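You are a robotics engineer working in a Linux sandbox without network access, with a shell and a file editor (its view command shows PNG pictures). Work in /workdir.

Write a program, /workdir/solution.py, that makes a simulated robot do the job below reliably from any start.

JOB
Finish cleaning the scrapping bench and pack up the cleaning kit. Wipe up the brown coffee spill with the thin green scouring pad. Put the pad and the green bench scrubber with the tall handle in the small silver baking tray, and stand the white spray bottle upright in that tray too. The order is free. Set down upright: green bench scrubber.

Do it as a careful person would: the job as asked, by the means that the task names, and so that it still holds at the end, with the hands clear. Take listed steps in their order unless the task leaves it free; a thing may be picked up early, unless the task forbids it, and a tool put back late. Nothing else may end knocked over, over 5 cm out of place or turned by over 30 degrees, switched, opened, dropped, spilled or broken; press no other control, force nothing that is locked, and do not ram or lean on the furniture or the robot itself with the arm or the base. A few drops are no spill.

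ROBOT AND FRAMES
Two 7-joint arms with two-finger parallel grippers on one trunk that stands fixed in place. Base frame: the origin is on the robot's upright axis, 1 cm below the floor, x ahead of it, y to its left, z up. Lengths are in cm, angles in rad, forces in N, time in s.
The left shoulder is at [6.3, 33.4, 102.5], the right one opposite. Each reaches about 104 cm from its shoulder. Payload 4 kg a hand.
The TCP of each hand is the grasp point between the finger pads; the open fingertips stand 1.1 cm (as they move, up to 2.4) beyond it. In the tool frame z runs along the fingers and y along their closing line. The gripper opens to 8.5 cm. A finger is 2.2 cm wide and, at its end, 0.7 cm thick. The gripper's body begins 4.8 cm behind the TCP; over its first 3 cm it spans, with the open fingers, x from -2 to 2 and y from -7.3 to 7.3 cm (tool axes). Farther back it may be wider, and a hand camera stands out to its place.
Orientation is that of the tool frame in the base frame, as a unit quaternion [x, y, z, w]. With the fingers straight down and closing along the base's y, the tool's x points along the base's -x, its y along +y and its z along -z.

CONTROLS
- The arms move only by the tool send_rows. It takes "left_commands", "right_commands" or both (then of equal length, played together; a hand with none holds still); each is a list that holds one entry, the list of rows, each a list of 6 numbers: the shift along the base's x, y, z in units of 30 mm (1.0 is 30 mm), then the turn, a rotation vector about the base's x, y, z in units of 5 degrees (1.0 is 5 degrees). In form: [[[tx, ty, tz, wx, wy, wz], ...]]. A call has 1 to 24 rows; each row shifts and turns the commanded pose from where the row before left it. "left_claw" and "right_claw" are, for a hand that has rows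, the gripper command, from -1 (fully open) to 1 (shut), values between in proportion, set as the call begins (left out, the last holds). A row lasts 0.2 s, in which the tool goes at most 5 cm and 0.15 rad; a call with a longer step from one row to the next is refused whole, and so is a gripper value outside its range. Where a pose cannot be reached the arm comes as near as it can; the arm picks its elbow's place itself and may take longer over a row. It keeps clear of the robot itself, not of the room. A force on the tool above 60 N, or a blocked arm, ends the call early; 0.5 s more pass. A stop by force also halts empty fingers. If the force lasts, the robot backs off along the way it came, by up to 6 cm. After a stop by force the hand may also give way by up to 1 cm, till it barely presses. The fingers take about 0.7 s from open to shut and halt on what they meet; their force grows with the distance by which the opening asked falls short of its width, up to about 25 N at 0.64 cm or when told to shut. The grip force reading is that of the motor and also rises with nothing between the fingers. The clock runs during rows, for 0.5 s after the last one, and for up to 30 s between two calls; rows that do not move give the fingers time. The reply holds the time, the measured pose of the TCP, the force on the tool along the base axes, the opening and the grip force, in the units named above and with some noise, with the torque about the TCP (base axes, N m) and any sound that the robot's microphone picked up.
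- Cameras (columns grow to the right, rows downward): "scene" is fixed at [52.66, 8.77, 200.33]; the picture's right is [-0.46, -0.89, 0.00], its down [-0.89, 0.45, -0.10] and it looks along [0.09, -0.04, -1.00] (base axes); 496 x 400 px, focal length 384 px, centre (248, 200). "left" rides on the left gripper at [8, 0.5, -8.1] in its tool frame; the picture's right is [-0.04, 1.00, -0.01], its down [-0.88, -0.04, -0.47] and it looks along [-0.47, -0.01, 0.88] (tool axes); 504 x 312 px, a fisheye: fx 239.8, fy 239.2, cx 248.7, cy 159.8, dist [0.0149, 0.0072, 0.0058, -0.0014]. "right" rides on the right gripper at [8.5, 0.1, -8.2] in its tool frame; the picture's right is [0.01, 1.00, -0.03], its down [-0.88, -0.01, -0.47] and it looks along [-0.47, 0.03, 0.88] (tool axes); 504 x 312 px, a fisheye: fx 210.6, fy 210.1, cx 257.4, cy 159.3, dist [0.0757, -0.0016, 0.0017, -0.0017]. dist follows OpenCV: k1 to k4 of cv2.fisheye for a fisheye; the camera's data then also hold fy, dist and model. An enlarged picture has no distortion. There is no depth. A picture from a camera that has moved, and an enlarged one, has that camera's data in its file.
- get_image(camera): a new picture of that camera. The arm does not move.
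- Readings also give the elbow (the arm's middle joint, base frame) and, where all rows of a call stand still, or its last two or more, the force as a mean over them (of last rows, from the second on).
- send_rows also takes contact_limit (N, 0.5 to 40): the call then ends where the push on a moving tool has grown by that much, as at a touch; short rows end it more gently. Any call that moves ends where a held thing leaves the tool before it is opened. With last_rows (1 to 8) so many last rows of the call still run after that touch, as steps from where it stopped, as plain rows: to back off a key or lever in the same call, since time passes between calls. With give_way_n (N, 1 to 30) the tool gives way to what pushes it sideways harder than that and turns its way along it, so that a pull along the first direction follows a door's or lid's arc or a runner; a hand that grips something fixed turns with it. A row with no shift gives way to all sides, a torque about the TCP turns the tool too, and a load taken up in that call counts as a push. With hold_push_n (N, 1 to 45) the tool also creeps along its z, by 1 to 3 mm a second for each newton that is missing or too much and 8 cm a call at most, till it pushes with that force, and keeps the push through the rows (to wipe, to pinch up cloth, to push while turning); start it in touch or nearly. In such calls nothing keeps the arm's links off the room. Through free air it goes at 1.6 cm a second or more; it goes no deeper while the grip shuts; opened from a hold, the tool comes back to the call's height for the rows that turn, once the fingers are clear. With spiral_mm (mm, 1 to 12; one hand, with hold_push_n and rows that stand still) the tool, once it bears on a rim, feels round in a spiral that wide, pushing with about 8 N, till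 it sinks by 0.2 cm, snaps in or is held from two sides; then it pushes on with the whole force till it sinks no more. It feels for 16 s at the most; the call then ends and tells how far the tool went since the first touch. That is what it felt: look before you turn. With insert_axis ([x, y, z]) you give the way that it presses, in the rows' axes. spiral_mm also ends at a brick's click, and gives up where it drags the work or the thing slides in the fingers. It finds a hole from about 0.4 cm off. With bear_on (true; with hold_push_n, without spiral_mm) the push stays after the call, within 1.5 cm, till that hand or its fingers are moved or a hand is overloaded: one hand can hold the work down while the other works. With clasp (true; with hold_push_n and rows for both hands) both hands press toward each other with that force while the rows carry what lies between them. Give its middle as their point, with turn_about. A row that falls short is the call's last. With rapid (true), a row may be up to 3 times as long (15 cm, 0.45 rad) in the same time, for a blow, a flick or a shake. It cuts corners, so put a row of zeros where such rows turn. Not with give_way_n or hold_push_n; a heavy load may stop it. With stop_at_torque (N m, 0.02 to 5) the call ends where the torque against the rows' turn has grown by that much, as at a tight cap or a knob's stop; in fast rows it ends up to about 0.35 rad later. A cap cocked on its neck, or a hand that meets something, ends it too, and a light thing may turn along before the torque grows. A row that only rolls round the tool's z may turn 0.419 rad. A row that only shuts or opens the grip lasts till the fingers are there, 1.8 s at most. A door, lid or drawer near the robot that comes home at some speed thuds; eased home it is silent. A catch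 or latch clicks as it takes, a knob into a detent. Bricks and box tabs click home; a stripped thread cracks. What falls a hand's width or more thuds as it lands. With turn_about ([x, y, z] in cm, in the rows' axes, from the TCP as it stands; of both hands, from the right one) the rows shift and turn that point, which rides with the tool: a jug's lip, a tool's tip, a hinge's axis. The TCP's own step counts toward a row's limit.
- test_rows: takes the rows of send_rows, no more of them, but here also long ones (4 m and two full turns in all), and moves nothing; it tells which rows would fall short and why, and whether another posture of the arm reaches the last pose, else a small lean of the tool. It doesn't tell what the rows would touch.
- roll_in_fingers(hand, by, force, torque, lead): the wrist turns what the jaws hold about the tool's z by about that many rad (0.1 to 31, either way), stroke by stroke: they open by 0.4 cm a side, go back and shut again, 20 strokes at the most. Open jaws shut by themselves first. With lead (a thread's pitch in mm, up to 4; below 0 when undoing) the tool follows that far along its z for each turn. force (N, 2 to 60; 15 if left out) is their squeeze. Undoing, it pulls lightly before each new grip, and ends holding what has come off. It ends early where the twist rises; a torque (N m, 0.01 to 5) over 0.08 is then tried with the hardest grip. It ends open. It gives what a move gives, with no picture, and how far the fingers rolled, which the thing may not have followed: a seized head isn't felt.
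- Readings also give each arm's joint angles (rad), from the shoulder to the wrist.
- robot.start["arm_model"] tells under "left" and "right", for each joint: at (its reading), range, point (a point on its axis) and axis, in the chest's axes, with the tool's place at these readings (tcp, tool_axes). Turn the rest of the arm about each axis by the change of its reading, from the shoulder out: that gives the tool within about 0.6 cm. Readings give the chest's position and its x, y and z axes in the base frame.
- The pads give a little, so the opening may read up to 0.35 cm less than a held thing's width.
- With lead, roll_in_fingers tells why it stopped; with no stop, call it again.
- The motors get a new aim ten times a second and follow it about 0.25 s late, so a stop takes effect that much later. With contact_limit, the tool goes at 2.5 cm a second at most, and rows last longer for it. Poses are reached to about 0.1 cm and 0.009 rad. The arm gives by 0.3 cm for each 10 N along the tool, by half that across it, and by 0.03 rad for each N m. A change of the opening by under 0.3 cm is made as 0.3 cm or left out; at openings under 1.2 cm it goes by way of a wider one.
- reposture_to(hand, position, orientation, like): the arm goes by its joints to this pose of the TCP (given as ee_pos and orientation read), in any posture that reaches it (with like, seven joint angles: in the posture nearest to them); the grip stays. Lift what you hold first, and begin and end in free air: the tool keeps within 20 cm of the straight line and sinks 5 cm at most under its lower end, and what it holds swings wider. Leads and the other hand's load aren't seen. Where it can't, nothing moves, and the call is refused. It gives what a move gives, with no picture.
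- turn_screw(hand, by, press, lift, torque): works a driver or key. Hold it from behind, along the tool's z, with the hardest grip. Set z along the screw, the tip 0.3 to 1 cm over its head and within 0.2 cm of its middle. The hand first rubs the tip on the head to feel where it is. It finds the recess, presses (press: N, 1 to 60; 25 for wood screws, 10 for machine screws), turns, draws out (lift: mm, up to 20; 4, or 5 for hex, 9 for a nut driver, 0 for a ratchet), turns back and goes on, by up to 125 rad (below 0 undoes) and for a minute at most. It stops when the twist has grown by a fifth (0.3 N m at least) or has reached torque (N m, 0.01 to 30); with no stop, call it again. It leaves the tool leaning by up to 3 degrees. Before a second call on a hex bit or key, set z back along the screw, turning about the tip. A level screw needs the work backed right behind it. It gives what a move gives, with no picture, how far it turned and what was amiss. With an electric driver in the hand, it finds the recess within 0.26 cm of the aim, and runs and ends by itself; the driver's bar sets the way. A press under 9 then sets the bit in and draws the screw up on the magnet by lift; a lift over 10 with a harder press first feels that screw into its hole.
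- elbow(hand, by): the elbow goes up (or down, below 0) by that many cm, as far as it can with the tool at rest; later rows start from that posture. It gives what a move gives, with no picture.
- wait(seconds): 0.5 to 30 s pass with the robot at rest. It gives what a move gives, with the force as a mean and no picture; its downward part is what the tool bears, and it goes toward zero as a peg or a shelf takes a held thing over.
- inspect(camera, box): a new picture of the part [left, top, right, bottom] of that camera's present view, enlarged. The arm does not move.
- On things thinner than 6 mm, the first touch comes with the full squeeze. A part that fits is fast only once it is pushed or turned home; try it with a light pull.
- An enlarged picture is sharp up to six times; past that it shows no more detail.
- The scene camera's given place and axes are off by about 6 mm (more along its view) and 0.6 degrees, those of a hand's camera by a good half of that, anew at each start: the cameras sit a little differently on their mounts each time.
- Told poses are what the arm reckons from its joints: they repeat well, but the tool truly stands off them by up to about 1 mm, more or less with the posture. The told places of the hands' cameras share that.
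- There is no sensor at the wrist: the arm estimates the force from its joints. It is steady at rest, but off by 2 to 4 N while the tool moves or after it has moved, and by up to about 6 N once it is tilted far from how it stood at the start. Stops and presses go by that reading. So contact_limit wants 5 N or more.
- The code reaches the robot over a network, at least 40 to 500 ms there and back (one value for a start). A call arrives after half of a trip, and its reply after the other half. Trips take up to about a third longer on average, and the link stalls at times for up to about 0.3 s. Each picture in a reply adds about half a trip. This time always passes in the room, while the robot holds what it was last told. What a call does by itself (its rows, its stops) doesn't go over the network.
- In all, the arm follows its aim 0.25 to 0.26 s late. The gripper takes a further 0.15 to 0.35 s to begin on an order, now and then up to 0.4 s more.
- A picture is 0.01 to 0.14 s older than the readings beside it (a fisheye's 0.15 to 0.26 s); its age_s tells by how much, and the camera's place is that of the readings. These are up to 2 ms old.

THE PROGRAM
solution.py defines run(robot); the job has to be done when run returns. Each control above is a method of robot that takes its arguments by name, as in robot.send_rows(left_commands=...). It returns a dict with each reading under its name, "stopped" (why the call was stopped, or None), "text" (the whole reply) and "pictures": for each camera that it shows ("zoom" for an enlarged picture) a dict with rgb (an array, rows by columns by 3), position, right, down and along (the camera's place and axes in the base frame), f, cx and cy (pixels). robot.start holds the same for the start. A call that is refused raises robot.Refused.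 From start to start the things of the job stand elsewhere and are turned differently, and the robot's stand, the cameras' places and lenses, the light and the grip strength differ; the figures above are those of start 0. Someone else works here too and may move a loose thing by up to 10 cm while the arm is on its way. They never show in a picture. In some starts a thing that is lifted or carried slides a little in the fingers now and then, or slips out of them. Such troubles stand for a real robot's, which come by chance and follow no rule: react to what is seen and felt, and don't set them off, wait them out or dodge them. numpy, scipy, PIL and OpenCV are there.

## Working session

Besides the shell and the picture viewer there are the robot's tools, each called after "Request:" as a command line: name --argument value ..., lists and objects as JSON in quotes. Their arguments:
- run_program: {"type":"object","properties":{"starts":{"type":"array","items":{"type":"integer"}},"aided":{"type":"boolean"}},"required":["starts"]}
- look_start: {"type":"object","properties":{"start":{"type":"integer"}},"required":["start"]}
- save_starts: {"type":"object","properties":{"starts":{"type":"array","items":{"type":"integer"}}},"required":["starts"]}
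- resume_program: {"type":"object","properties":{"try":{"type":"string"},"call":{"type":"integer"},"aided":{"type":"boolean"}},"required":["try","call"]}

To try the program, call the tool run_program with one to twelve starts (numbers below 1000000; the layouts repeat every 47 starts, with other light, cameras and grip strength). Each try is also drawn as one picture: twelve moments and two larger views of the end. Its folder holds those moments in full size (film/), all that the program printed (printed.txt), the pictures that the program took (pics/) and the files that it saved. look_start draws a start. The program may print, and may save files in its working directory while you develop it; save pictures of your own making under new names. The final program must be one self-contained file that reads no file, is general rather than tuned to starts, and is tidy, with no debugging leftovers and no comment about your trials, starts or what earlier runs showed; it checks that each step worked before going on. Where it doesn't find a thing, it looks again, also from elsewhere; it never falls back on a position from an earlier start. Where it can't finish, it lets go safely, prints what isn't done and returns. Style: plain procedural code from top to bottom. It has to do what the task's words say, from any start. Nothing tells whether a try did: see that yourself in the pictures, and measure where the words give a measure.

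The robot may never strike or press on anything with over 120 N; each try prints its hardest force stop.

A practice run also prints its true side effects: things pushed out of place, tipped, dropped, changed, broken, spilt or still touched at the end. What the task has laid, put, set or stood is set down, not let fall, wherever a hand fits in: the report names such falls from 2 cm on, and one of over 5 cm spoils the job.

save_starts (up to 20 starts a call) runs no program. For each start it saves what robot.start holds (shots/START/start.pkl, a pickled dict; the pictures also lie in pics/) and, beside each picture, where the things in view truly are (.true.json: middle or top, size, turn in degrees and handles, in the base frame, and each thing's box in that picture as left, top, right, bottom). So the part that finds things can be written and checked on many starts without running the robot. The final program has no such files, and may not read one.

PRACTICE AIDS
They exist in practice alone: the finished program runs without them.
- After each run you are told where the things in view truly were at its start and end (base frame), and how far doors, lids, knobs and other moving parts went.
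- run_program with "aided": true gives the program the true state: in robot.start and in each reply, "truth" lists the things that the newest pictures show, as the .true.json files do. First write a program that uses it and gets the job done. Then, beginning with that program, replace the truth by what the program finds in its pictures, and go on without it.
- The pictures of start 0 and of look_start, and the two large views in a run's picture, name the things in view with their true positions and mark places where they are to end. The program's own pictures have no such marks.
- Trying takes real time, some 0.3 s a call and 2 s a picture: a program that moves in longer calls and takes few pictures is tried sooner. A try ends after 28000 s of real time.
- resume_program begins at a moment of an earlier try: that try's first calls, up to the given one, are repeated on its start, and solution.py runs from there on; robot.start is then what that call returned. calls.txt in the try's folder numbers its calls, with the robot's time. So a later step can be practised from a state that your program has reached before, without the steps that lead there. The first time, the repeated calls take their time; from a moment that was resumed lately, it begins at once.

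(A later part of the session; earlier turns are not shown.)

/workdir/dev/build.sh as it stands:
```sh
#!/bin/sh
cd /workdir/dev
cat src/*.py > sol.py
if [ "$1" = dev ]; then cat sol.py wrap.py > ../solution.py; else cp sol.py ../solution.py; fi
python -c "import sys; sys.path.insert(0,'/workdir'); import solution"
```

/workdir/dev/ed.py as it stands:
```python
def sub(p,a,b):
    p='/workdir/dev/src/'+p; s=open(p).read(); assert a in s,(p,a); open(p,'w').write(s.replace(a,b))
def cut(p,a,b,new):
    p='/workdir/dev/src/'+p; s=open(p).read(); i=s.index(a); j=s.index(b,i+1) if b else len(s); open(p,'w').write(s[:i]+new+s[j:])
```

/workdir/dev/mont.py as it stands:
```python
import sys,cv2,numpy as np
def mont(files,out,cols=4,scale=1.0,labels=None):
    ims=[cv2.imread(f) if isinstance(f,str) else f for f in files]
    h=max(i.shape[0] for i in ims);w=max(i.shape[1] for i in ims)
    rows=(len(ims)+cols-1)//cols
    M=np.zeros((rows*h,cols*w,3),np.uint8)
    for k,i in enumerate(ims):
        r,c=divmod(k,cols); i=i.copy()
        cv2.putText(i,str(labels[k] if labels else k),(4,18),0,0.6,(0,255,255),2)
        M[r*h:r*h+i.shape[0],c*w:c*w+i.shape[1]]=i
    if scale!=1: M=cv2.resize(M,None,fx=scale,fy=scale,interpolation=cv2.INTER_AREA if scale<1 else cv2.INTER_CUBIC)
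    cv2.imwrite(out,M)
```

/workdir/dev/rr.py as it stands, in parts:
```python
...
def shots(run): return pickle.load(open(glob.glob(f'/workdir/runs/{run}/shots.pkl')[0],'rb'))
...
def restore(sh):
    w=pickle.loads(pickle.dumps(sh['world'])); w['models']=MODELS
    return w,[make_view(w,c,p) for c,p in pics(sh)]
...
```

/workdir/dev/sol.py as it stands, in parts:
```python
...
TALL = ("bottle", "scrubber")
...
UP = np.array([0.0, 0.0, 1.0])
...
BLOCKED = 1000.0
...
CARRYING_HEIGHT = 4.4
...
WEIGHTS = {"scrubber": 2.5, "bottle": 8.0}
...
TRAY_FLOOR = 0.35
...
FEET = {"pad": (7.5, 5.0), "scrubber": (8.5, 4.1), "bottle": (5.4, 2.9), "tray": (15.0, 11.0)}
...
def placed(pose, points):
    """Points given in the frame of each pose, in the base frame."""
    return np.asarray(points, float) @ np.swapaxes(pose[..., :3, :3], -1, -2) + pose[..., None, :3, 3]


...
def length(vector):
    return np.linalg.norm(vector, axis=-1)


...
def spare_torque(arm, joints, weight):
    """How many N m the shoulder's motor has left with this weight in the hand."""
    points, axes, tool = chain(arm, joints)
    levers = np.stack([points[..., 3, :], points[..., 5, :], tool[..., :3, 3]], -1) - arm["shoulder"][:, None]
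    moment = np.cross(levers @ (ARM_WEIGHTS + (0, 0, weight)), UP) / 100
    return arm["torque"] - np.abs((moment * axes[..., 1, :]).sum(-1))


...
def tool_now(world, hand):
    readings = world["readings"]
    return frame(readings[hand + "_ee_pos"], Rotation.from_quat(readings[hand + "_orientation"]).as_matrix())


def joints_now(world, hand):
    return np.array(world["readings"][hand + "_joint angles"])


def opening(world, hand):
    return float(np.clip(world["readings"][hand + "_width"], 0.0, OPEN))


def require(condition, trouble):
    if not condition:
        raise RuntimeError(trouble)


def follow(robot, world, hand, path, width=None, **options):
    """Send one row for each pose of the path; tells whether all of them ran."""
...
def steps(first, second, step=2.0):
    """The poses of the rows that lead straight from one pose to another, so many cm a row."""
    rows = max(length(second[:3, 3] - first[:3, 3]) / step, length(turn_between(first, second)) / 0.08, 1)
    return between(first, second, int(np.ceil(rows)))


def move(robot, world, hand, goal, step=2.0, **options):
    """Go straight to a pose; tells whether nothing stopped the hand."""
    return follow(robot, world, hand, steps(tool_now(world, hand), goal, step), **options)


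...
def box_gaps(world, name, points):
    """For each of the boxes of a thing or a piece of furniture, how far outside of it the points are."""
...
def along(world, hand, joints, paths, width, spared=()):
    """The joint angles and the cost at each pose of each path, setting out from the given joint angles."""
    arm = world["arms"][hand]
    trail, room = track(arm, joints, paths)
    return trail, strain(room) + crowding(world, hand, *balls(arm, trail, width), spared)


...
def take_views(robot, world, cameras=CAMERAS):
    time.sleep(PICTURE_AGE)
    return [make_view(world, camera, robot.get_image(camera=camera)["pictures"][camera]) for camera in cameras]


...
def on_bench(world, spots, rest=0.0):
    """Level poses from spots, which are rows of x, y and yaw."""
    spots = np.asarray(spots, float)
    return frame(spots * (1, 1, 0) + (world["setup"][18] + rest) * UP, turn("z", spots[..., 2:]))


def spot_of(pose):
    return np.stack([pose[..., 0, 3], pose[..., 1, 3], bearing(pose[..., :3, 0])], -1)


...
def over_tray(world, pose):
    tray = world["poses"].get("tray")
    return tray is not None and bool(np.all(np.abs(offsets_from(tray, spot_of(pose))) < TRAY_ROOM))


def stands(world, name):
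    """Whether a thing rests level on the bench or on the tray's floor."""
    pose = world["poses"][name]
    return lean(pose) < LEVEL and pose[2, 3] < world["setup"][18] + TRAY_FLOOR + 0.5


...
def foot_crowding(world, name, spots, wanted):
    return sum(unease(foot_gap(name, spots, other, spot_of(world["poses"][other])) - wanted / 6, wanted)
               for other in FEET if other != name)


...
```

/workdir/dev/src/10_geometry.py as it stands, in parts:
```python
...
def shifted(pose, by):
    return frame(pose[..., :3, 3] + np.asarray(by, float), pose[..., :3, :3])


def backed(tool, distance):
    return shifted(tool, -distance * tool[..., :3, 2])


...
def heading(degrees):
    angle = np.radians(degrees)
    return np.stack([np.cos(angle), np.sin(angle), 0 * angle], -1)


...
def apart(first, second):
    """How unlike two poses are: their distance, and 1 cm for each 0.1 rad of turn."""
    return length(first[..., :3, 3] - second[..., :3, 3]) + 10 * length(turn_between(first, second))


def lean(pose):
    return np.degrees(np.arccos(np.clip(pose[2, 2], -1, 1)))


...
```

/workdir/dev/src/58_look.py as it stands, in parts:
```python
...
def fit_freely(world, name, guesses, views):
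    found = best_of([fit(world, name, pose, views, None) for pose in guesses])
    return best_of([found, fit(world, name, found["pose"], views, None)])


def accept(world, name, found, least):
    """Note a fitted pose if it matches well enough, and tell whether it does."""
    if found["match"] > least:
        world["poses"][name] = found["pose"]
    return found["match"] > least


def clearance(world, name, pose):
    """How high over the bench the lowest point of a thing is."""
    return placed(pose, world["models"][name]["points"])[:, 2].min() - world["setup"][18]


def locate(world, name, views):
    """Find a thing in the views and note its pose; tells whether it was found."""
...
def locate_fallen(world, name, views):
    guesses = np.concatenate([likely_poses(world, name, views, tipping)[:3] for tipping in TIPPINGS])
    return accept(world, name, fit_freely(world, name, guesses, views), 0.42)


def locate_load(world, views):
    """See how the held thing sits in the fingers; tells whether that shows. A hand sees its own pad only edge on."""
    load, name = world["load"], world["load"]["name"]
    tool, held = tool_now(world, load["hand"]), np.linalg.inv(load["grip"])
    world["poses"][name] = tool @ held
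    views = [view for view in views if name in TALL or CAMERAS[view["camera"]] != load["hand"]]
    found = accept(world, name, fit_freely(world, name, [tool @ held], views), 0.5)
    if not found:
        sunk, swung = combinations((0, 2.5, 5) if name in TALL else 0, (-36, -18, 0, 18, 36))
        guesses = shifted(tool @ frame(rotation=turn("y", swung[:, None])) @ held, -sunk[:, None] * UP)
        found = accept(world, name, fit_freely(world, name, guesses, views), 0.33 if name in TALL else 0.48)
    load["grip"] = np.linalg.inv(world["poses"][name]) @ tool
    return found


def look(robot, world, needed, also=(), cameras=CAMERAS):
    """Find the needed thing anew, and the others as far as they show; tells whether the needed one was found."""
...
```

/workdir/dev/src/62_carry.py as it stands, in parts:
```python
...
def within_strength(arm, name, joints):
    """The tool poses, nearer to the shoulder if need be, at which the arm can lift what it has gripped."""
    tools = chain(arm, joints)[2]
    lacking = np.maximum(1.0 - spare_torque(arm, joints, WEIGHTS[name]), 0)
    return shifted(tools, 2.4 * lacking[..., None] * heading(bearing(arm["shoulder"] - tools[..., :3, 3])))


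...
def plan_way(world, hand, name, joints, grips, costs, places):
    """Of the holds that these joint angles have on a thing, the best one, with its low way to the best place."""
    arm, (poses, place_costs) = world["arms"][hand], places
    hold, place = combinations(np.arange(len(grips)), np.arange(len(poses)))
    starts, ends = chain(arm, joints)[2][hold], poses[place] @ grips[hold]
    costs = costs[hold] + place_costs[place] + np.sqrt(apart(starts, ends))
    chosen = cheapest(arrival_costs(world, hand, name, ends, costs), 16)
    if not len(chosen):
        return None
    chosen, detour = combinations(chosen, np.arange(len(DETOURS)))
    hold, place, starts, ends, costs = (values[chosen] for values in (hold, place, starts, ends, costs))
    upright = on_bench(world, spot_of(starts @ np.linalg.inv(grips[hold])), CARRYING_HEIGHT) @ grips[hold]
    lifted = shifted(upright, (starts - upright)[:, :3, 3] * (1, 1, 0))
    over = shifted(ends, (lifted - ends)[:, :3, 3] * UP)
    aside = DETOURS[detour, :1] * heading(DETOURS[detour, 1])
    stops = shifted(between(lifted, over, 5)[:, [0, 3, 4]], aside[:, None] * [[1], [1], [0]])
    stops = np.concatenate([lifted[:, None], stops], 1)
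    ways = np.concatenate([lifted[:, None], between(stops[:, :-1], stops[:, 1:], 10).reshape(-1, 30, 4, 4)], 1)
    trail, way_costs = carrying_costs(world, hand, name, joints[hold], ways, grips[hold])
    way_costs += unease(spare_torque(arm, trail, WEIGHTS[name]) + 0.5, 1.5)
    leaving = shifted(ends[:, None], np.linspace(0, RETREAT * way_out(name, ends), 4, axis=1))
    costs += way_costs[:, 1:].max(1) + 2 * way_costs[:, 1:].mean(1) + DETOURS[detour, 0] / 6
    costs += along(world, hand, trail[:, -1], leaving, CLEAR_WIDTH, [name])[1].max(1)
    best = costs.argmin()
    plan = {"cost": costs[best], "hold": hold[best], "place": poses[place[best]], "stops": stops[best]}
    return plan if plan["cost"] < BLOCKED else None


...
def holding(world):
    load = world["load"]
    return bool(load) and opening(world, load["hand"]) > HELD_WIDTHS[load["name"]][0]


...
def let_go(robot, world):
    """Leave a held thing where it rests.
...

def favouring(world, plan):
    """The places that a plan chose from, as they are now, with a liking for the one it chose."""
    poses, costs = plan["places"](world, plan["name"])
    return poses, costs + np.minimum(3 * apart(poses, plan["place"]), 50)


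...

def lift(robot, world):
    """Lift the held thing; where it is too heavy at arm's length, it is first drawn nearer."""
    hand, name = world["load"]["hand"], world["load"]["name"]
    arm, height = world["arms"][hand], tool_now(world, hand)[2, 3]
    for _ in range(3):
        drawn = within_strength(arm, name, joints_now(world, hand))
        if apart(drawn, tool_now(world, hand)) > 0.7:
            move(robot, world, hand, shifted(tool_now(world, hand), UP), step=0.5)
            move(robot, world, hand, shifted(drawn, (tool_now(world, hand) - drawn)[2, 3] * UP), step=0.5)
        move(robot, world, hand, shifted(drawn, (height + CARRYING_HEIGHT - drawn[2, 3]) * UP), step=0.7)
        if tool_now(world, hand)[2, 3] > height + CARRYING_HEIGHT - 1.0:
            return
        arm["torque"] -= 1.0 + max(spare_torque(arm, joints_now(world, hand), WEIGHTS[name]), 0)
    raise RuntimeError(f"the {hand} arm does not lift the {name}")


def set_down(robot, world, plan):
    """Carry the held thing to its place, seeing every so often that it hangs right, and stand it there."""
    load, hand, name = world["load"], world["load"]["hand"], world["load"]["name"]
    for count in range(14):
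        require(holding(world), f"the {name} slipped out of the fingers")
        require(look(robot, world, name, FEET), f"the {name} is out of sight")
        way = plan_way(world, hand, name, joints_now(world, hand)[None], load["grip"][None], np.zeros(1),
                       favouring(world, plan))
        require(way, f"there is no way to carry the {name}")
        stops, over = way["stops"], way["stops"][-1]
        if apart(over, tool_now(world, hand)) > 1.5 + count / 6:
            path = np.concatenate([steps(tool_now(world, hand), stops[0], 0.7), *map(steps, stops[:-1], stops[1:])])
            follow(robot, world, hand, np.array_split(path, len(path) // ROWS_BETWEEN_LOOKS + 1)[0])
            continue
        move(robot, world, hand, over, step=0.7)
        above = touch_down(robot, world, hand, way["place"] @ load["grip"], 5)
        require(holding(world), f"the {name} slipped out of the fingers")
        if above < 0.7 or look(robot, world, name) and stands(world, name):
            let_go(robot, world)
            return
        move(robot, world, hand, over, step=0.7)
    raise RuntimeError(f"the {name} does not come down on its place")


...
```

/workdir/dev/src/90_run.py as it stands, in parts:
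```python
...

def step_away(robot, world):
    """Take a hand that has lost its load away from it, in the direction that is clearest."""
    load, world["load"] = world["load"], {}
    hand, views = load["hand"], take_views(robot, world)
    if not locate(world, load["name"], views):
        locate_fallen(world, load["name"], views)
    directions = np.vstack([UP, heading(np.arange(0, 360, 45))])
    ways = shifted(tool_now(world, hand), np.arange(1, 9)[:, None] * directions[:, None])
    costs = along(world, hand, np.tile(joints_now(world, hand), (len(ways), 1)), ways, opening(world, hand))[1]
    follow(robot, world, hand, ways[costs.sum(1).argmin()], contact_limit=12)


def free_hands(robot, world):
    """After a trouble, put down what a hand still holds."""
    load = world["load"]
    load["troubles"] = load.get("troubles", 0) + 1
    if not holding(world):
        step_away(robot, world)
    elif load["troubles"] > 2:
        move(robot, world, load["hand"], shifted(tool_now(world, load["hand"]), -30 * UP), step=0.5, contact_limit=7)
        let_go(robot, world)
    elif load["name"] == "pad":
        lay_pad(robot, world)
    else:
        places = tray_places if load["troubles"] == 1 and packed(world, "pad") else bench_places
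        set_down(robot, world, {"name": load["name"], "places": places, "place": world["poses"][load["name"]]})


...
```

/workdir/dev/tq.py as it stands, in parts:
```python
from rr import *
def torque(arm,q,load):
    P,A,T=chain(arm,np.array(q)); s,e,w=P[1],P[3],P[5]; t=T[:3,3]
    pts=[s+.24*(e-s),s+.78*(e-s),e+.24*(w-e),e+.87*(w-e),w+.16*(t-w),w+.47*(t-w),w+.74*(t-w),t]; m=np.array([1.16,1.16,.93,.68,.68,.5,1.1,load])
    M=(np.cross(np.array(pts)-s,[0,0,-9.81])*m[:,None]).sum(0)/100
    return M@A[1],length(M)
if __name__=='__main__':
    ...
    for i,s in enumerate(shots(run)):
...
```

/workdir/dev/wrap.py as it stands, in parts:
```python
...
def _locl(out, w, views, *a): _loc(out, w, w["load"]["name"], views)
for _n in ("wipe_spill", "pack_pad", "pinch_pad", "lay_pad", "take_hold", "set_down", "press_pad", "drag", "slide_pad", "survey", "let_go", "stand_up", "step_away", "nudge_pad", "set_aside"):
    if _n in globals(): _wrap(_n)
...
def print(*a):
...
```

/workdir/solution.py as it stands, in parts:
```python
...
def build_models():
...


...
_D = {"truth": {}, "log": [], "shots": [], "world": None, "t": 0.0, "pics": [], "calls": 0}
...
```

```bash
cd /workdir/dev && ./f.sh 021_start67 105 150 200; cat f.sh; cat mk.sh; cat ed.py; ls /workdir /workdir/dev
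```

```text
    #14 bottle m0.48 [93.9 7.9 179.3] err [0.5 -0.2 0.1] yaw 1.3 
106 send l 9 [88.5 10.2 111.4] F[-2 0 -1] w6.01 {cl: 12}
    #15 bottle m0.42 [94.0 7.9 -178.6] err [0.6 -0.1 -0.1] yaw 3.4 
109 send l 6 [93.2 8.3 110.3] F[-2 -1 -1] w5.96 {cl: 12}
    #16 bottle m0.39 [93.7 8.2 -178.3] err [0.3 0.1 -0.1] yaw 3.7 
112 send l 1 [93.1 8.3 110.3] F[-3 -1 -1] w3.04 J
113 send l 2 [93.3 8.3 110.5] F[-2 -1 -9] w3.04 in[-5.5 -0.1 1.6] z13.7 tilt1
114 send l 10 [88.3 9.5 112.0] F[-3 -2 1] w3.04 in[-6.7 -0.2 3.8] z13.7 tilt3
115 send l 4 [88.6 9.5 114.0] F[-1 -2 -11] w0.00 in[-8.0 -0.1 4.4] z14.3 tilt10
116 send l 18 [83.6 13.3 115.0] F[1 -1 -9] w0.00 STOP4 held thing left the tool; in[-8.2 -0.0 4.4] z15.0 tilt13
117 REFUSED send_rows row 1 steps farther than a row can; nothing moved [] []
117 PRINT Trouble: row 1 steps farther than a row can; nothing moved
117 step_away
118 MOVED bottle [-0.4 -0.1 -0.3] 17
    #17 bottle m0.47 [83.1 13.3 -165.0] err [-0.1 0.1 -0.3] yaw 0.0 lean 13.3/14
121 MOVED bottle [-8.4 0.1 -0.1] 16
121 send l 8 [75.6 13.5 114.7] F[-2 -2 -8] w0.00 {cl: 12}
122 MOVED bottle [-5.1 15.4 7.5] 12
122 repo l 70 30 122 stopped (left hand): the held thing left the tool; the comma
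122 PRINT Trouble: the left arm was stopped on its way
123 MOVED bottle [-10.3 7.9 0.4] 13
123 repo l 60 38 123 
124 MOVED bottle [-11.3 -1.7 -1.3] 15
124 repo l 49 36 122 
125 MOVED bottle [-7.5 4.2 1.7] 16
125 repo l 42 41 123 
126 MOVED bottle [5.3 -32.6 -108.3] 90
126 send l 1 [41.7 40.7 123.3] F[-0 -1 -3] w6.05 J
126 survey
127 MOVED bottle [6.6 -1.5 -3.9] 92
    #18 pad m0.71 [64.4 37.0 -75.9] err [0.4 0.2 -0.1] yaw 0.1 
    #18 bottle NOT FOUND m0.11 [83.1 13.3 -165.0] err [30.8 8.3 103.7] yaw -151.0 lean 13.3/91
    #18 bottle NOT FOUND m0.18 [83.1 13.3 -165.0] err [30.8 8.3 103.7] yaw -151.0 lean 13.3/91
130 repo l 52 37 122 
131 repo r 46 -40 106 
132 repo r 53 -57 108 
133 repo r 62 -43 115 
134 repo r 56 -16 123 
    #19 pad m0.63 [64.4 37.0 -75.9] err [0.4 0.2 -0.1] yaw 0.1 
    #19 bottle NOT FOUND m0.20 [83.1 13.3 -165.0] err [30.8 8.3 103.7] yaw -151.0 lean 13.3/91
    #19 bottle NOT FOUND m0.16 [83.1 13.3 -165.0] err [30.8 8.3 103.7] yaw -151.0 lean 13.3/91
138 repo l 70 20 123 
139 repo l 48 8 124 
    #20 pad m0.67 [64.1 37.0 -76.0] err [0.1 0.2 -0.1] yaw 0.0 
    #20 bottle NOT FOUND m0.20 [83.1 13.3 -165.0] err [30.8 8.3 103.7] yaw -151.0 lean 13.3/91
    #20 bottle NOT FOUND m0.26 [83.1 13.3 -165.0] err [30.8 8.3 103.7] yaw -151.0 lean 13.3/91
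143 repo l 67 27 123 
144 repo l 42 41 123 
145 repo r 44 -29 129 
    #21 pad m0.71 [64.1 36.9 -75.8] err [0.1 0.1 0.0] yaw 0.2 
    #21 bottle NOT FOUND m0.12 [83.1 13.3 -165.0] err [30.8 8.3 103.7] yaw -151.0 lean 13.3/91
    #21 bottle NOT FOUND m0.14 [83.1 13.3 -165.0] err [30.8 8.3 103.7] yaw -151.0 lean 13.3/91
149 repo r 46 -73 120 
150 repo r 38 -65 103 
#!/bin/bash
./lg.sh $1 $2 $3 | grep -v '^  File\|^    [~^a-z]\|^Trace\|^      \|^Keyb' | sed 's/force on the tool change[d]*//; s/{right_claw.*}\|{left_claw.*}/J/' | cut -c1-${4:-112}
#!/bin/bash
# mk.sh "list of starts" "jitters"
cd /workdir/dev
OMP_NUM_THREADS=1 timeout 560 python mock.py "list($1)[::2]" "${2:-[0]}" > m_a.txt 2>&1 &
sleep 1
OMP_NUM_THREADS=1 timeout 560 python mock.py "list($1)[1::2]" "${2:-[0]}" > m_b.txt 2>&1
wait; cat m_a.txt m_b.txt | cut -c1-230
def sub(p,a,b):
    p='/workdir/dev/src/'+p; s=open(p).read(); assert a in s,(p,a); open(p,'w').write(s.replace(a,b))
def cut(p,a,b,new):
    p='/workdir/dev/src/'+p; s=open(p).read(); i=s.index(a); j=s.index(b,i+1) if b else len(s); open(p,'w').write(s[:i]+new+s[j:])
/workdir:
dev
pics
runs
shots
solution.py
start0

/workdir/dev:
base0.py
build.sh
calib.pkl
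col.py
drop.py
ed.py
ends.py
errs.py
f.sh
grasptab.py
head0.py
kin0.py
layouts.pkl
lg.sh
lib0.py
m0.png
m1.png
m_a.txt
m_b.txt
mk.sh
mock.py
mock0.py
mont.py
rr.py
shapefit.py
slips.py
sol.py
src
survey.pkl
survey_tail.py
t1.py
t10.py
t11.py
t12.py
t13.py
t14.py
t15.py
t16.py
t17.py
t18.py
t19.py
t2.py
t3.py
t4.py
t5.py
t6.py
t7.py
t8.py
t9.py
tq.py
trayF.npy
trayprof.pkl
util.py
vis0.py
vis1.py
vis2.py
vis3.py
vis4.py
vis5.py
wrap.py
```

```bash
cd /workdir/dev && cp -r src src_bak_0645 && cat > /tmp/e.py <<'EOF'
from ed import *
sub('62_carry.py', '''def favouring(world, plan):''', '''def leave_upright(robot, world):
    """Let a thing that hangs or leans at the fingertips down on its foot, and leave it there."""
    load, hand, name = world["load"], world["load"]["hand"], world["load"]["name"]
    pose, tool = world["poses"][name], tool_now(world, hand)
    upright = on_bench(world, spot_of(pose), TRAY_FLOOR * over_tray(world, pose))
    sinking = clearance(world, name, pose) - clearance(world, name, upright)
    for shift in (-sinking * UP, (upright @ np.linalg.inv(pose) @ tool - tool)[:3, 3]):
        move(robot, world, hand, shifted(tool, shift), step=0.4, contact_limit=15)
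    load["grip"] = np.linalg.inv(upright) @ tool_now(world, hand)
    let_go(robot, world)


def favouring(world, plan):''')
cut('62_carry.py', 'def lift(robot, world):', 'def set_down(', '''def lift(robot, world):
    """Lift the held thing; where it is too heavy at arm's length, it is first drawn nearer."""
    hand, name, grip = (world["load"][key] for key in ("hand", "name", "grip"))
    arm, height = world["arms"][hand], tool_now(world, hand)[2, 3]
    for _ in range(3):
        drawn = within_strength(arm, name, joints_now(world, hand))
        if apart(drawn, tool_now(world, hand)) > 0.7:
            move(robot, world, hand, shifted(tool_now(world, hand), UP), step=0.5)
            move(robot, world, hand, at_height(drawn, tool_now(world, hand)[2, 3]), step=0.5)
            require(holding(world), f"the {name} slipped out of the fingers")
            if look(robot, world, name) and (np.linalg.inv(world["load"]["grip"]) @ grip)[2, 3] > 1.2:
                leave_upright(robot, world)
                raise RuntimeError(f"the {name} slid toward the fingertips")
        move(robot, world, hand, at_height(drawn, height + CARRYING_HEIGHT), step=0.7)
        require(holding(world), f"the {name} slipped out of the fingers")
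        if tool_now(world, hand)[2, 3] > height + CARRYING_HEIGHT - 1.0:
            return
        arm["torque"] -= 1.0 + max(spare_torque(arm, joints_now(world, hand), WEIGHTS[name]), 0)
    raise RuntimeError(f"the {hand} arm does not lift the {name}")


''')
sub('10_geometry.py', '''def backed(tool, distance):''', '''def at_height(pose, height):
    return shifted(pose, (height - pose[..., 2:3, 3]) * UP)


def backed(tool, distance):''')
sub('62_carry.py', '''    over = shifted(ends, (lifted - ends)[:, :3, 3] * UP)
''', '''    over = at_height(ends, lifted[:, 2:3, 3])
''')
sub('62_carry.py', '''        stops, over = way["stops"], way["stops"][-1]
        if apart(over, tool_now(world, hand)) > 1.5 + count / 6:
            path = np.concatenate([steps(tool_now(world, hand), stops[0], 0.7), *map(steps, stops[:-1], stops[1:])])
''', '''        tool, stops, over = tool_now(world, hand), way["stops"], way["stops"][-1]
        if apart(over, tool) > 1.5 + count / 6:
            stops = [tool, at_height(tool, max(tool[2, 3], stops[0, 2, 3])), *stops]
            path = np.concatenate(list(map(steps, stops[:-1], stops[1:], (0.7, 0.7, 2.0, 2.0, 2.0))))
''')
sub('58_look.py', '''        found = accept(world, name, fit_freely(world, name, guesses, views), 0.33 if name in TALL else 0.48)
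''', '''        found = (accept(world, name, fit_freely(world, name, guesses, views), 0.33 if name in TALL else 0.48)
                 or name in TALL and locate_fallen(world, name, views))
''')
cut('90_run.py', 'def step_away(', 'def free_hands(', '''def step_away(robot, world):
    """Take a hand that has lost its load away from it, in the direction that is clearest."""
    load, world["load"] = world["load"], {}
    hand, name, views = load["hand"], load["name"], take_views(robot, world)
    if not locate(world, name, views):
        locate_fallen(world, name, views)
    tool = tool_now(world, hand)
    at_fingers = name in TALL and box_gaps(world, name, tool[:3, 3]).min() < 3.5
    if at_fingers and lean(world["poses"][name]) < 45 and not stands(world, name):
        world["load"] = load
        leave_upright(robot, world)
        return
    directions = np.vstack([UP, heading(np.arange(0, 360, 45))])
    ways = shifted(tool, np.arange(1, 9)[:, None] * directions[:, None])
    costs = along(world, hand, np.tile(joints_now(world, hand), (len(ways), 1)), ways, opening(world, hand))[1]
    follow(robot, world, hand, ways[costs.sum(1).argmin()], contact_limit=12)


''')
EOF
PYTHONPATH=. python /tmp/e.py && ./build.sh dev && cat rr.py && cat mock.py && cat slips.py
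```

```text
"""Helpers to replay perception on a run's logged views."""
import pickle,glob,cv2,numpy as np
open('/workdir/dev/sol.py','w').write(''.join(open(f).read() for f in sorted(glob.glob('/workdir/dev/src/*.py'))))
import sol as S
from sol import *
from mont import mont
np.set_printoptions(suppress=True,precision=2,linewidth=200)
MODELS=build_models()
def shots(run): return pickle.load(open(glob.glob(f'/workdir/runs/{run}/shots.pkl')[0],'rb'))
def pics(sh): return [(c,{**p,'rgb':cv2.imdecode(p['rgb'],1)}) for c,p in sh['pics']]
def restore(sh):
    w=pickle.loads(pickle.dumps(sh['world'])); w['models']=MODELS
    return w,[make_view(w,c,p) for c,p in pics(sh)]
def show(shs,out='/tmp/v.png',h=312):
    rows=[np.hstack([cv2.resize(p['rgb'][:,:,::-1],(int(p['rgb'].shape[1]*h/p['rgb'].shape[0]),h)) for c,p in pics(sh)]) for sh in shs]
    W=max(r.shape[1] for r in rows); cv2.imwrite(out,np.vstack([np.pad(r,((0,0),(0,W-r.shape[1]),(0,0))) for r in rows]))
import util as U
def overlay(w,views,name,pose,colour='white',size=260):
    out=[]
    for v in views:
        eye=eye_of(v,w['setup']); p={**v['lens'],'position':eye[:3,3],'right':eye[:3,0],'down':eye[:3,1],'along':eye[:3,2]}
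        pts,nrm,miss,sharp=outline_misses(w,name,pose,v,eye,.4); uv=U.project(p,placed(pose,MODELS[name]['points'])); c=np.clip((uv.min(0)+uv.max(0))/2,0,500); r=min(np.ptp(uv,axis=0).max()*.65,170); k=size/2/r
        M=np.array([[k,0,size/2-k*(c[0]-.5)],[0,k,size/2-k*(c[1]-.5)]]); a=cv2.warpAffine(p['rgb'][:,:,::-1],M,(size,size),flags=cv2.INTER_CUBIC); b=cv2.cvtColor((cv2.warpAffine(v['maps'][colour].astype(np.float32),M,(size,size)).clip(0,1)*255).astype(np.uint8),cv2.COLOR_GRAY2BGR)
        ag=sharp/(1+(miss/.24)**2)
        for q,g in zip(U.project(p,pts) if len(pts) else [],ag): cv2.circle(b,tuple(int(x) for x in (q-c)*k+size/2),1,(0,int(255*g),int(255*(1-g))),-1)
        cv2.putText(b,'%.2f %d'%(ag.sum()/max(len(ag),1),len(ag)),(3,14),0,.5,(0,255,255)); out+=[a,b]
    return np.hstack(out+[out[0]*0]*(6-len(out)))
def survey_world(i):
    d,s,T=U.survey(i); keep=S.build_model; S.build_model=lambda p:None; w=first_world(s); S.build_model=keep; w['models']=MODELS; w['readings']=d['readings']
    return w,[make_view(w,c,d['pics'][c]) for c in CAMERAS],T
def tpose(T,n):
    T[n].setdefault('foot_top_z',[T[n]['centre'][2]-{'pad':.45,'tray':1,'scrubber':10.3,'bottle':13.5}[n],0]); return U.truepose(T,n)
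def perr(T,n,p):
    tp=tpose(T,n); return np.array([*(p-tp)[:2,3],wrap(spot_of(p)[2]-spot_of(tp)[2],180 if n in('pad','tray') else 360)])
def proj(w,v,pts):
    eye=eye_of(v,w['setup']); return U.project({**v['lens'],'position':eye[:3,3],'right':eye[:3,0],'down':eye[:3,1],'along':eye[:3,2]},np.array(pts,float))
def trayshow(w,views,poses,size=330):
    out=[]
    for v in views:
        cs=[proj(w,v,placed(p,[(15,11,1.8),(-15,11,1.8),(-15,-11,1.8),(15,-11,1.8)])) for p in poses]; uv=cs[0]
        c=np.clip((uv.min(0)+uv.max(0))/2,0,500); r=min(np.ptp(uv,axis=0).max()*.6,200); k=size/2/r
        M=np.array([[k,0,size/2-k*(c[0]-.5)],[0,k,size/2-k*(c[1]-.5)]]); a=cv2.warpAffine(v['lens']['rgb'][:,:,::-1],M,(size,size),flags=cv2.INTER_CUBIC)
        for uv,col in zip(cs,((0,0,255),(255,0,0))):
            for q in uv: cv2.circle(a,tuple(int(x) for x in (q-c)*k+size/2),2,col,-1)
        out.append(a)
    return np.hstack(out+[out[0]*0]*(3-len(out)))
"""Kinematic stand-in for the robot with true poses in place of the cameras."""
import sys,glob,time,pickle,traceback
open('/workdir/dev/sol.py','w').write(''.join(open(f).read() for f in sorted(glob.glob('/workdir/dev/src/*.py'))))
import sol as S, util as U, numpy as np
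from sol import *
np.set_printoptions(suppress=True,precision=1,linewidth=200)
MODELS=build_models(); S.build_model=lambda p:next(MODELS[n] for n in PARTS if PARTS[n] is p)
HANDLE_HOLD=HANDLE_TOP-5.2*HANDLE_AXIS
def layout(i):
    try: L=pickle.load(open('layouts.pkl','rb'))
    except Exception: L={}
    if i not in L:
        s,T=U.shot(i); w=first_world(s); w['setup'][18]=z=T['tray']['foot_top_z'][0]
        for n in FEET: T[n].setdefault('foot_top_z',[z,0]); w['poses'][n]=on_bench(w,spot_of(U.truepose(T,n)))
        v=[make_view(w,c,s['pictures'][c]) for c in CAMERAS]; locate_bench(w,v); sp=find_spill(w,v[:1])
        if sp is None or len(sp)<20: sp=find_spill(w,v)
        L[i]=(w['poses'],sp,z); pickle.dump(L,open('layouts.pkl','wb'))
    return L[i]
class Robot:
    class Refused(Exception): pass
    def __init__(s,i,jit=0):
        s.start,_=U.shot(i); s.r={k:v for k,v in s.start.items() if k!='pictures'}; s.r['stopped']=None
        P,s.spill,s.z=layout(i); s.P=dict(P); s.arms={h:read_arm(s.start,h) for h in HANDS}; s.held=None; s.log=[]; s.pics=0; s.worst={}
        if jit:
            g=np.random.default_rng(jit*100+i)
            for n in PARTS:
                for _ in range(99):
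                    sp=spot_of(s.P[n])+g.uniform(3,10)*heading(g.uniform(0,360))+g.uniform(-180,180)*UP; d=offsets_from(P['bench'],sp)[0]
                    if min(foot_gap(n,sp,o,spot_of(s.P[o])) for o in FEET if o!=n)>2 and 10<d<58-extent(n,sp,spot_of(P['bench'])[2]) and length((s.spill-sp)[:,:2]).min()>10 and min(length((sp-a['shoulder'])[:2]) for a in s.arms.values())<97:
                        s.P[n]=frame([*sp[:2],s.z],turn('z',sp[2])); break
    def put(s,h,q):
        old=frame(s.r[h+'_ee_pos'],Rotation.from_quat(s.r[h+'_orientation']).as_matrix()); T=chain(s.arms[h],q)[2]; w=min(s.r[h+'_width'],8.5)
        s.r.update({h+'_joint angles':q,h+'_ee_pos':T[:3,3],h+'_orientation':Rotation.from_matrix(T[:3,:3]).as_quat()})
        if s.held and s.held[0]==h: s.P[s.held[1]]=T@s.held[2]
        elif s.onpad(old,w) and s.onpad(T,w):
            a=spot_of(s.P['pad']); b=spot_of(T@np.linalg.inv(old)@s.P['pad']); d=b-a; d[2]=wrap(d[2]); b=a+d*(.93,.93,.75 if w>6 else .5)
            s.P['pad']=frame([*b[:2],s.P['pad'][2,3]],turn('z',b[2])); s.spill=s.spill[(np.abs(offsets_from(s.P['pad'],s.spill))>(7,4.5)).any(1)]; s.dragged=getattr(s,'dragged',0)+length(d[:2])
            g=min(foot_gap('pad',b,o,spot_of(s.P[o])) for o in FEET if o!='pad'); s.worst['slide']=min(s.worst.get('slide',9),g)
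        c,r=balls(s.arms[h],q,w)
        if s.held and s.held[0]==h and s.held[1] in TALL and s.P[s.held[1]][2,3]>s.z+1.5: s.worst['tq']=min(s.worst.get('tq',9),1+spare_torque(s.arms[h],q,WEIGHTS[s.held[1]]))
        if s.held and s.held[0]==h: k=placed(s.P[s.held[1]],MODELS[s.held[1]]['points'][::5]); c=np.vstack([c,k]); r=np.r_[r,np.zeros(len(k))]
        for n in TALL:
            if (s.held and s.held[1]==n) or length(np.cross(placed(s.P[n],[HANDLE_HOLD if n=='scrubber' else (0,0,18.3)])[0]-T[:3,3],T[:3,2]))<2: continue
            l=placed(np.linalg.inv(s.P[n]),c); g=min((length(np.maximum(np.maximum(lo-l,l-hi),0))-r).min() for lo,hi in np.array(BOXES[n])); s.worst[n[:3]]=min(s.worst.get(n[:3],9),g)
    def onpad(s,T,w):
        m,ins=fingers_on_pad(s.P['pad'],T[None],w); return T[2,2]<-.4 and ins[0]>-.3 and m[0,2]<s.P['pad'][2,3]+1.0
    def send_rows(s,contact_limit=None,**kw):
        h='left' if 'left_commands' in kw else 'right'; s.r=dict(s.r,stopped=None); s.r['t']+=.7
        T=frame(s.r[h+'_ee_pos'],Rotation.from_quat(s.r[h+'_orientation']).as_matrix())
        if h+'_claw' in kw:
            w=(1-kw[h+'_claw'])*4.25; s.r['t']+=.8
            if w<.1:
                for n,p,ww in (('pad',(6.5,0,.45),.47),('pad',(-6.5,0,.45),.47),('scrubber',HANDLE_HOLD,2.2),('bottle',(0,0,18.3),3)):
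                    if length(placed(s.P[n],[p])[0]-T[:3,3])<2.2: s.held=(h,n,np.linalg.inv(T)@s.P[n]); w=ww; g=np.linalg.inv(s.held[2]); s.log.append(f'{n[:3]}:{h[0]}'+('%d'%abs(bearing(g[:3,2])) if n=='bottle' else ''))
            elif s.held and s.held[0]==h:
                n=s.held[1]; s.held=None; sp=spot_of(s.P[n])
                if n=='pad': e=np.sign(-s.P[n][2,0]); sp[:2]=(placed(s.P[n],[(7.5*e,0,0)])[0]-7.5*e*heading(sp[2]))[:2]
                s.P[n]=frame([*sp[:2],s.z+.35*over_tray({'poses':s.P},s.P[n])],turn('z',sp[2]))
            s.r[h+'_width']=w
        for row in np.array(kw[h+'_commands'][0]):
            if length(row[:3])*3>5 or np.radians(length(row[3:])*5)>.15: raise s.Refused('long row')
            T=frame(T[:3,3]+3*row[:3],Rotation.from_rotvec(np.radians(5*row[3:])).as_matrix()@T[:3,:3]); s.r['t']+=.2
            q,miss=settle(s.arms[h],np.array(s.r[h+'_joint angles']),T,3)
            if miss>.3 or (q<s.arms[h]['range'][:,0]).any() or (q>s.arms[h]['range'][:,1]).any(): s.worst['LIMIT']=0
            s.put(h,q)
            if contact_limit and row[2]<0 and (s.onpad(T,s.r[h+'_width']) if not s.held else s.held[1]!='pad' and s.P[s.held[1]][2,3]<s.z+.35): s.r['stopped']='force'; break
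        return s.r
    def reposture_to(s,hand,position,orientation,like):
        s.r=dict(s.r,stopped=None); q=np.array(s.r[hand+'_joint angles']); d=np.abs(like-q).max(); s.r['t']+=.8+2.9*d
        for j in np.linspace(q,like,int(d*25)+2): s.put(hand,j)
        return s.r
def trial(i,jit=0,verbose=False):
    R=Robot(i,jit); S.RANDOM=np.random.default_rng(0); keep={k:getattr(S,k) for k in ('locate_bench','find_spill','brownness')}
    def tv(robot,world,cameras=CAMERAS): R.pics+=len(cameras); world['setup'][18]=R.z; R.w=world; return []
    def loc(w,n,v):
        if w['load'].get('name')==n: return ll(w,v)
        w['poses'][n]=R.P[n]; return True
    def ll(w,v): l=w['load']; w['poses'][l['name']]=tool_now(w,l['hand'])@np.linalg.inv(l['grip']); return True
    S.take_views=tv; S.locate=loc; S.fit_freely=lambda w,n,g,v:{'pose':R.P[n],'match':1}; S.locate_load=ll; S.locate_bench=lambda w,v:w['poses'].update(bench=R.P['bench']); S.find_spill=lambda w,v:R.spill; S.close_up=lambda *a:[]
    S.brownness=lambda w,v,c:(np.array([len(R.spill) and length(R.spill-x).min()<.1 for x in c],float),np.ones(len(c),bool))
    S.print=lambda *a:(R.log.append(' '.join(map(str,a))[:4 if a[0][:4]=='Done' else 60]),verbose and traceback.print_exc())
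    t=time.process_time()
    try: S.run(R)
    except Exception: traceback.print_exc()
    for k,v in keep.items(): setattr(S,k,v)
    w={'poses':R.P}; gap=min([wall_gaps(w,n,spot_of(R.P[n])).min() for n in PARTS]+[foot_gap(a,spot_of(R.P[a]),b,spot_of(R.P[b])) for a in PARTS for b in PARTS if a<b])
    print(f"{i}/{jit} t{R.r['t']:.0f} cpu{time.process_time()-t:.0f} pics{R.pics} drag{getattr(R,'dragged',0):.0f} gap{gap:.1f}",' '.join(f'{k}{v:.1f}' for k,v in R.worst.items() if v<1.2),'|',' '.join(R.log[:9]),flush=True)
    return R
if __name__=='__main__':
    for jit in eval(sys.argv[2]) if len(sys.argv)>2 else [0]:
        for i in eval(sys.argv[1]): trial(i,jit,len(sys.argv)>3)
def draw(w,P=None,k=3):
    P=P or w['poses']; im=np.full((int(125*k),int(190*k),3),255,np.uint8); px=lambda p:np.round(np.stack([(75-p[...,1])*k,(120-p[...,0])*k],-1)).astype(np.int32)
    for n in P:
        for lo,hi in BOXES[n]: cv2.polylines(im,[px(placed(P[n],[(lo[0],lo[1],0),(hi[0],lo[1],0),(hi[0],hi[1],0),(lo[0],hi[1],0)]))],True,{'pad':(0,120,0),'scrubber':(0,200,150),'bottle':(200,100,0)}.get(n,(90,90,90)))
    for h in HANDS:
        for c,r in zip(*balls_now(w,h)): cv2.circle(im,tuple(int(x) for x in px(c)),int(r*k),(200,200,255))
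        cv2.circle(im,tuple(int(x) for x in px(w['arms'][h]['shoulder'])),80*k,(0,0,255))
    return im
import sys,glob,re,numpy as np
for f in sorted(glob.glob(f'/workdir/runs/{sys.argv[1]}_*/log.txt')):
    last=None; out=[]
    for l in open(f):
        m=re.search(r'w([\d.]+) .*in\[(.*?)\] z(\S+) tilt(\S+)',l)
        if 'send' in l or 'repo' in l:
            if not m: last=None; continue
            p=np.array(m[2].split(),float)
            if last is not None and np.linalg.norm(p-last)>.45: out.append(f"{l.split()[0]}:w{m[1]} {(p-last).round(1)} tilt{m[4]}")
            last=p
    print(f.split('/')[3],'; '.join(out[:8]))
```

```bash
cd /workdir/dev && cat > /tmp/t.py <<'EOF'
from rr import *
import time
sh=shots('021_start49')
for k in (16,17,18):
    w,v=restore(sh[k])
    if not w['load']: print(k,'no load'); continue
    t=time.time(); ok=locate(w,'bottle',v); p=w['poses']['bottle']
    print(k,ok,placed(p,[(-.3,0,13.5)])[0]-sh[k]['truth']['bottle']['centre'],lean(p),sh[k]['truth']['bottle'].get('tilt'),w['load']['grip'][:3,3],time.time()-t)
sh=shots('021_start67')
w,v=restore(sh[17]); print(locate(w,'bottle',v)); p=w['poses']['bottle']; T=tool_now(w,'left')
print(lean(p),stands(w,'bottle'),box_gaps(w,'bottle',T[:3,3]),clearance(w,'bottle',p))
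up=on_bench(w,spot_of(p)); print((up@np.linalg.inv(p)@T-T)[:3,3], clearance(w,'bottle',up))
EOF
PYTHONPATH=. python /tmp/t.py; ./mk.sh "range(30)" "[0]" | grep -v "gap[01].[0-9]  | \(pad:. \)\(bot:[lr0-9]* \|scr:. \)*Done"
```

```text
11/0 t280 cpu10 pics100 drag90 gap1.2 bot1.0 | pad:r bot:r22 scr:r Done
19/0 t272 cpu7 pics95 drag78 gap1.2 slide1.0 | pad:l bot:r142 scr:r Done
21/0 t298 cpu9 pics96 drag88 gap1.2 slide0.6 | pad:l bot:r142 scr:l DoneTraceback (most recent call last):
  File "/tmp/t.py", line 1, in <module>
    from rr import *
  File "/workdir/dev/rr.py", line 2, in <module>
    import pickle,glob,cv2,numpy as np
ModuleNotFoundError: No module named 'cv2'
```

```bash
cd /workdir/dev && cp /tmp/t.py tq.py && python tq.py
```

```text
16 no load
17 True [ 0.19  0.02 -0.13] 21.848702638813414 22 [ 4.67 -0.34 23.03] 3.839517593383789
18 True [ 0.13 -0.03 -0.1 ] 21.785255735511274 22 [ 4.6  -0.39 23.01] 3.938877820968628
True
13.349287992636805 False [6.96 0.52] 0.5469790782730399
[-5.17  0.53 -1.91] 0.29999999999999716
```

```bash
cd /workdir/dev && cat > tq.py <<'EOF'
from ed import *
cut('62_carry.py', 'def lift(robot, world):', 'def set_down(', '''def check_hold(robot, world):
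    """See how the load sits in the fingers; a bottle that is about to leave them is put down, if there is room."""
    load, name = world["load"], world["load"]["name"]
    require(holding(world), f"the {name} slipped out of the fingers")
    require(look(robot, world, name, FEET), f"the {name} is out of sight")
    pose, at_tips = world["poses"][name], name == "bottle" and length(load["grip"][:2, 3]) > 2.4
    if at_tips and lean(pose) < 45 and foot_crowding(world, name, spot_of(pose), 1.0) < BLOCKED:
        leave_upright(robot, world)
        raise RuntimeError("the bottle slid to the fingertips")


def lift(robot, world):
    """Lift the held thing; where it is too heavy at arm's length, it is first drawn nearer."""
    hand, name = world["load"]["hand"], world["load"]["name"]
    arm, height = world["arms"][hand], tool_now(world, hand)[2, 3]
    for _ in range(3):
        drawn = within_strength(arm, name, joints_now(world, hand))
        if apart(drawn, tool_now(world, hand)) > 0.7:
            move(robot, world, hand, shifted(tool_now(world, hand), UP), step=0.5)
            move(robot, world, hand, at_height(drawn, tool_now(world, hand)[2, 3]), step=0.5)
            check_hold(robot, world)
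        move(robot, world, hand, at_height(drawn, height + CARRYING_HEIGHT), step=0.7)
        if not holding(world) or tool_now(world, hand)[2, 3] > height + CARRYING_HEIGHT - 1.0:
            return
        arm["torque"] -= 1.0 + max(spare_torque(arm, joints_now(world, hand), WEIGHTS[name]), 0)
    raise RuntimeError(f"the {hand} arm does not lift the {name}")


''')
sub('62_carry.py', '''        require(holding(world), f"the {name} slipped out of the fingers")
        require(look(robot, world, name, FEET), f"the {name} is out of sight")
        way = plan_way(''', '''        check_hold(robot, world)
        way = plan_way(''')
EOF
python tq.py; sed -i 's/"set_aside"):/"set_aside", "leave_upright"):/' wrap.py; ./build.sh dev
cat > tq.py <<'EOF'
from rr import *
import glob
# distribution of the grip's distance from the bottle's axis in past runs
for f in sorted(glob.glob('/workdir/runs/01[6-9]_*/shots.pkl')+glob.glob('/workdir/runs/02*/shots.pkl')):
    sh=pickle.load(open(f,'rb')); d=[(length(s['world']['load']['grip'][:2,3]),s['world']['load']['grip'][2,3]) for s in sh if s['world']['load'].get('name')=='bottle']
    if d: print(f.split('/')[3],np.max(d,0).round(1),end='; ')
EOF
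python tq.py
```

```text
018_start11 [ 0.9 17.5]; 018_start13 [ 1.  18.9]; 018_start2 [ 1.5 22.3]; 018_start3 [ 4.4 20.3]; 018_start7 [ 1.  22.3]; 018_start8 [ 2.  21.6]; 018_start9 [ 1.4 22.4]; 019_start1 [ 1.1 18.7]; 019_start10 [ 2.6 19.6]; 019_start11 [ 0.9 17.5]; 019_start14 [ 0.9 19. ]; 019_start15 [ 1.  18.8]; 019_start19 [ 1.1 19.5]; 019_start21 [ 1.  19.3]; 019_start22 [ 1. 21.]; 019_start25 [ 0.9 17.5]; 019_start27 [ 1.  19.2]; 019_start29 [ 0.9 18.9]; 019_start3 [ 1.1 18.9]; 020_start56 [ 1.3 21.2]; 020_start63 [ 1.1 18.8]; 020_start65 [ 1.  21.4]; 020_start67 [ 1.  23.9]; 021_start49 [ 1. 20.]; 021_start52 [ 1. 19.]; 021_start54 [ 0.9 18.8]; 021_start55 [ 0.9 19.2]; 021_start56 [ 1.  21.1]; 021_start63 [ 1.  19.3]; 021_start65 [ 1.2 22.2]; 
```

```bash
cd /workdir/dev && for r in 019_start10 018_start3 018_start8; do echo $r; grep -n "take_hold" ../runs/$r/log.txt | head; done; python slips.py 019; python slips.py 018
```

```text
019_start10
123:  90  190.2 take_hold
182: 136  272.3 take_hold
242: 181  342.9 take_hold
018_start3
10:   6   25.8 take_hold
74:  52  104.4 take_hold
018_start8
12:   8   27.6 take_hold
74:  55  101.6 take_hold
019_start1 
019_start10 111:w2.76 [-0.4  0.   1.5] tilt2
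019_start11 
019_start14 
019_start15 131:w2.16 [-1.   0.1  0.6] tilt9
019_start19 166:w2.15 [0.1 0.4 0.5] tilt0
019_start21 
019_start22 
019_start25 
019_start27 99:w0.48 [-0.5  0.   0.2] tilt50
019_start29 
019_start3 94:w0.45 [ 0.  -0.1  0.5] tilt50; 136:w3.00 [-1.3  0.3 -0.5] tilt6
018_start11 25:w3.51 [-0.1  0.2 -0.6] tilt17; 26:w5.05 [-2.7  1.3 -2.4] tilt8; 27:w5.05 [-0.5 -1.4  4.3] tilt1; 28:w1.73 [0.4 0.9 0.3] tilt6; 32:w1.40 [ 0.  -0.5 -2.2] tilt22; 60:w5.00 [-4.1 -0.8  0.8] tilt0; 61:w5.00 [-0.1  0.   5. ] tilt0
018_start13 24:w3.55 [ 0.1  0.4 -0.5] tilt18; 25:w5.00 [-2.9  0.3 -1.4] tilt13; 26:w5.00 [ 0.  -0.3  4.9] tilt12; 27:w1.44 [0.2 0.9 0.1] tilt17; 123:w5.07 [-4.1 -1.3  1. ] tilt0; 124:w5.03 [ 0.1 -0.1  5. ] tilt0
018_start2 24:w3.04 [ 0.1 -0.1  0.6] tilt19; 25:w4.99 [-2.2 -3.6  1.2] tilt6; 26:w4.97 [-0.4  0.5 -0.7] tilt10; 27:w3.69 [0.2 0.3 0.5] tilt9; 64:w4.97 [-3.8  0.4  2.2] tilt0; 65:w4.97 [0.  0.1 5. ] tilt0
018_start3 25:w3.24 [ 0.2 -0.3 -1. ] tilt21; 26:w5.04 [-1.  -0.8 -0.2] tilt21; 27:w5.04 [ 0.6 -2.1  3.7] tilt34; 28:w1.68 [-0.1  1.1  0.1] tilt29; 32:w1.68 [-0.3 -0.4 -2. ] tilt10; 69:w2.16 [-0.7  0.  -0.4] tilt52; 70:w5.01 [-1.2  0.4  0. ] tilt38; 71:w5.01 [-6.3  5.2  4.4] tilt0
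018_start6 
018_start7 21:w3.08 [ 0.2 -0.1  1.4] tilt4; 22:w4.92 [-2.2 -0.1  1.1] tilt5; 23:w4.92 [-0.7 -1.5 -0.4] tilt15; 24:w3.55 [ 0.1 -0.4  0.3] tilt15
018_start8 29:w5.08 [-2.3 -3.8 -3.9] tilt6; 30:w5.04 [0.4 0.  3.6] tilt1; 31:w3.67 [-0.1  1.   0.1] tilt1; 73:w5.04 [-1.1 -0.7  0.3] tilt42; 74:w5.04 [-2.1 -2.4  4.4] tilt24; 75:w2.16 [ 0.1  1.2 -0.6] tilt26
018_start9 23:w3.08 [0.2 0.1 1.5] tilt5; 24:w4.93 [-2.3 -0.6  1.1] tilt5; 25:w4.99 [-0.6  1.2 -0.4] tilt14; 26:w3.56 [-0.2  1.   0.6] tilt16
```

```bash
cd /workdir/dev && ./f.sh 019_start10 100 134 150
```

```text
    #16 bottle m0.56 [98.1 -31.7 -59.1] err [-0.1 -0.1 0.0] yaw -1.1 
101 send r 6 [97.2 -32.1 109.6] F[2 5 -2] w6.04 {cl: 12}
    #17 bottle m0.55 [98.2 -31.7 -59.3] err [-0.1 -0.0 -0.0] yaw -1.3 
104 send r 1 [97.2 -32.2 109.7] F[2 4 0] w3.31 J
105 send r 2 [97.3 -32.2 110.0] F[2 4 -8] w3.08 in[-5.2 -0.3 1.1] z13.5 tilt0
106 send r 15 [90.0 -32.1 110.6] F[1 3 -9] w3.04 in[-5.6 -0.3 1.2] z13.7 tilt1
107 send r 6 [89.9 -32.3 114.2] F[-0 5 -11] w3.04 in[-5.7 -0.3 1.2] z17.2 tilt1
107 set_down
    #18 bottle m0.54 [91.1 -31.2 -57.7] err [-0.2 0.2 -0.0] yaw 0.3 lean 1.6/1
111 send r 10 [77.7 -25.8 114.9] F[1 1 -10] w2.76 in[-6.1 -0.3 2.7] z17.4 tilt2
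    #19 bottle m0.69 [79.8 -26.3 -86.6] err [-0.2 0.0 0.0] yaw 0.4 lean 1.7/2
115 send r 11 [61.2 -16.4 115.3] F[2 3 -10] w2.76 in[-6.2 -0.2 2.7] z17.8 tilt0
    #20 bottle m0.74 [63.2 -18.3 -125.0] err [-0.0 0.1 0.1] yaw -0.0 lean 0.3/0
119 send r 1 [61.3 -16.4 115.4] F[2 2 -11] w2.76 in[-6.2 -0.2 2.7] z17.9 tilt1
120 send r 5 [61.2 -16.4 112.3] F[-0 0 -10] w2.76 in[-6.2 -0.2 2.6] z14.8 tilt1
121 send r 10 [61.3 -16.3 111.0] F[2 1 -6] w2.76 {cl: 5} STOP9  in[-6.2 -0.3 2.7] z13.5 tilt0
121 let_go
122 send r 1 [61.3 -16.3 111.1] F[2 2 -2] w4.39 J
123 send r 1 [61.3 -16.4 110.7] F[1 2 -1] w4.39
124 send r 8 [58.6 -13.9 110.7] F[2 0 -1] w4.39
127 send r 5 [53.9 -9.5 110.8] F[2 2 -0] w4.39
    #22 bottle m0.76 [63.3 -18.0 -125.2] err [-0.1 0.2 0.0] yaw -1.2 lean 0.9/0
130 repo r 44 -30 115 
131 repo r 60 -31 133 
132 repo r 58 -24 129 
133 repo r 51 -32 129 
133 survey
```

```bash
cd /workdir/dev && sed -n 110,120p ../runs/021_start67/calls.txt | cut -c1-150; cat > res.py <<'EOF'


def first_world(start):
    sh = _pk.load(open("/workdir/runs/021_start67/shots.pkl", "rb"))
    w = sh[16]["world"]; w["models"] = build_models()
    w["load"] = {"hand": "left", "name": "bottle", "grip": np.linalg.inv(w["poses"]["bottle"]) @ tool_now(w, "left")}
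    w["readings"] = start; _D["world"] = w
    return w
_LIMIT = 1000
EOF
./build.sh dev; cat res.py >> ../solution.py
```

```text
110 225.9 s get_image
111 228.0 s send_rows
112 229.0 s send_rows
113 231.6 s send_rows
114 233.8 s send_rows
115 235.5 s send_rows
116 236.0 s get_image
117 236.2 s get_image
118 236.3 s get_image
119 241.7 s send_rows
120 244.3 s reposture_to
```

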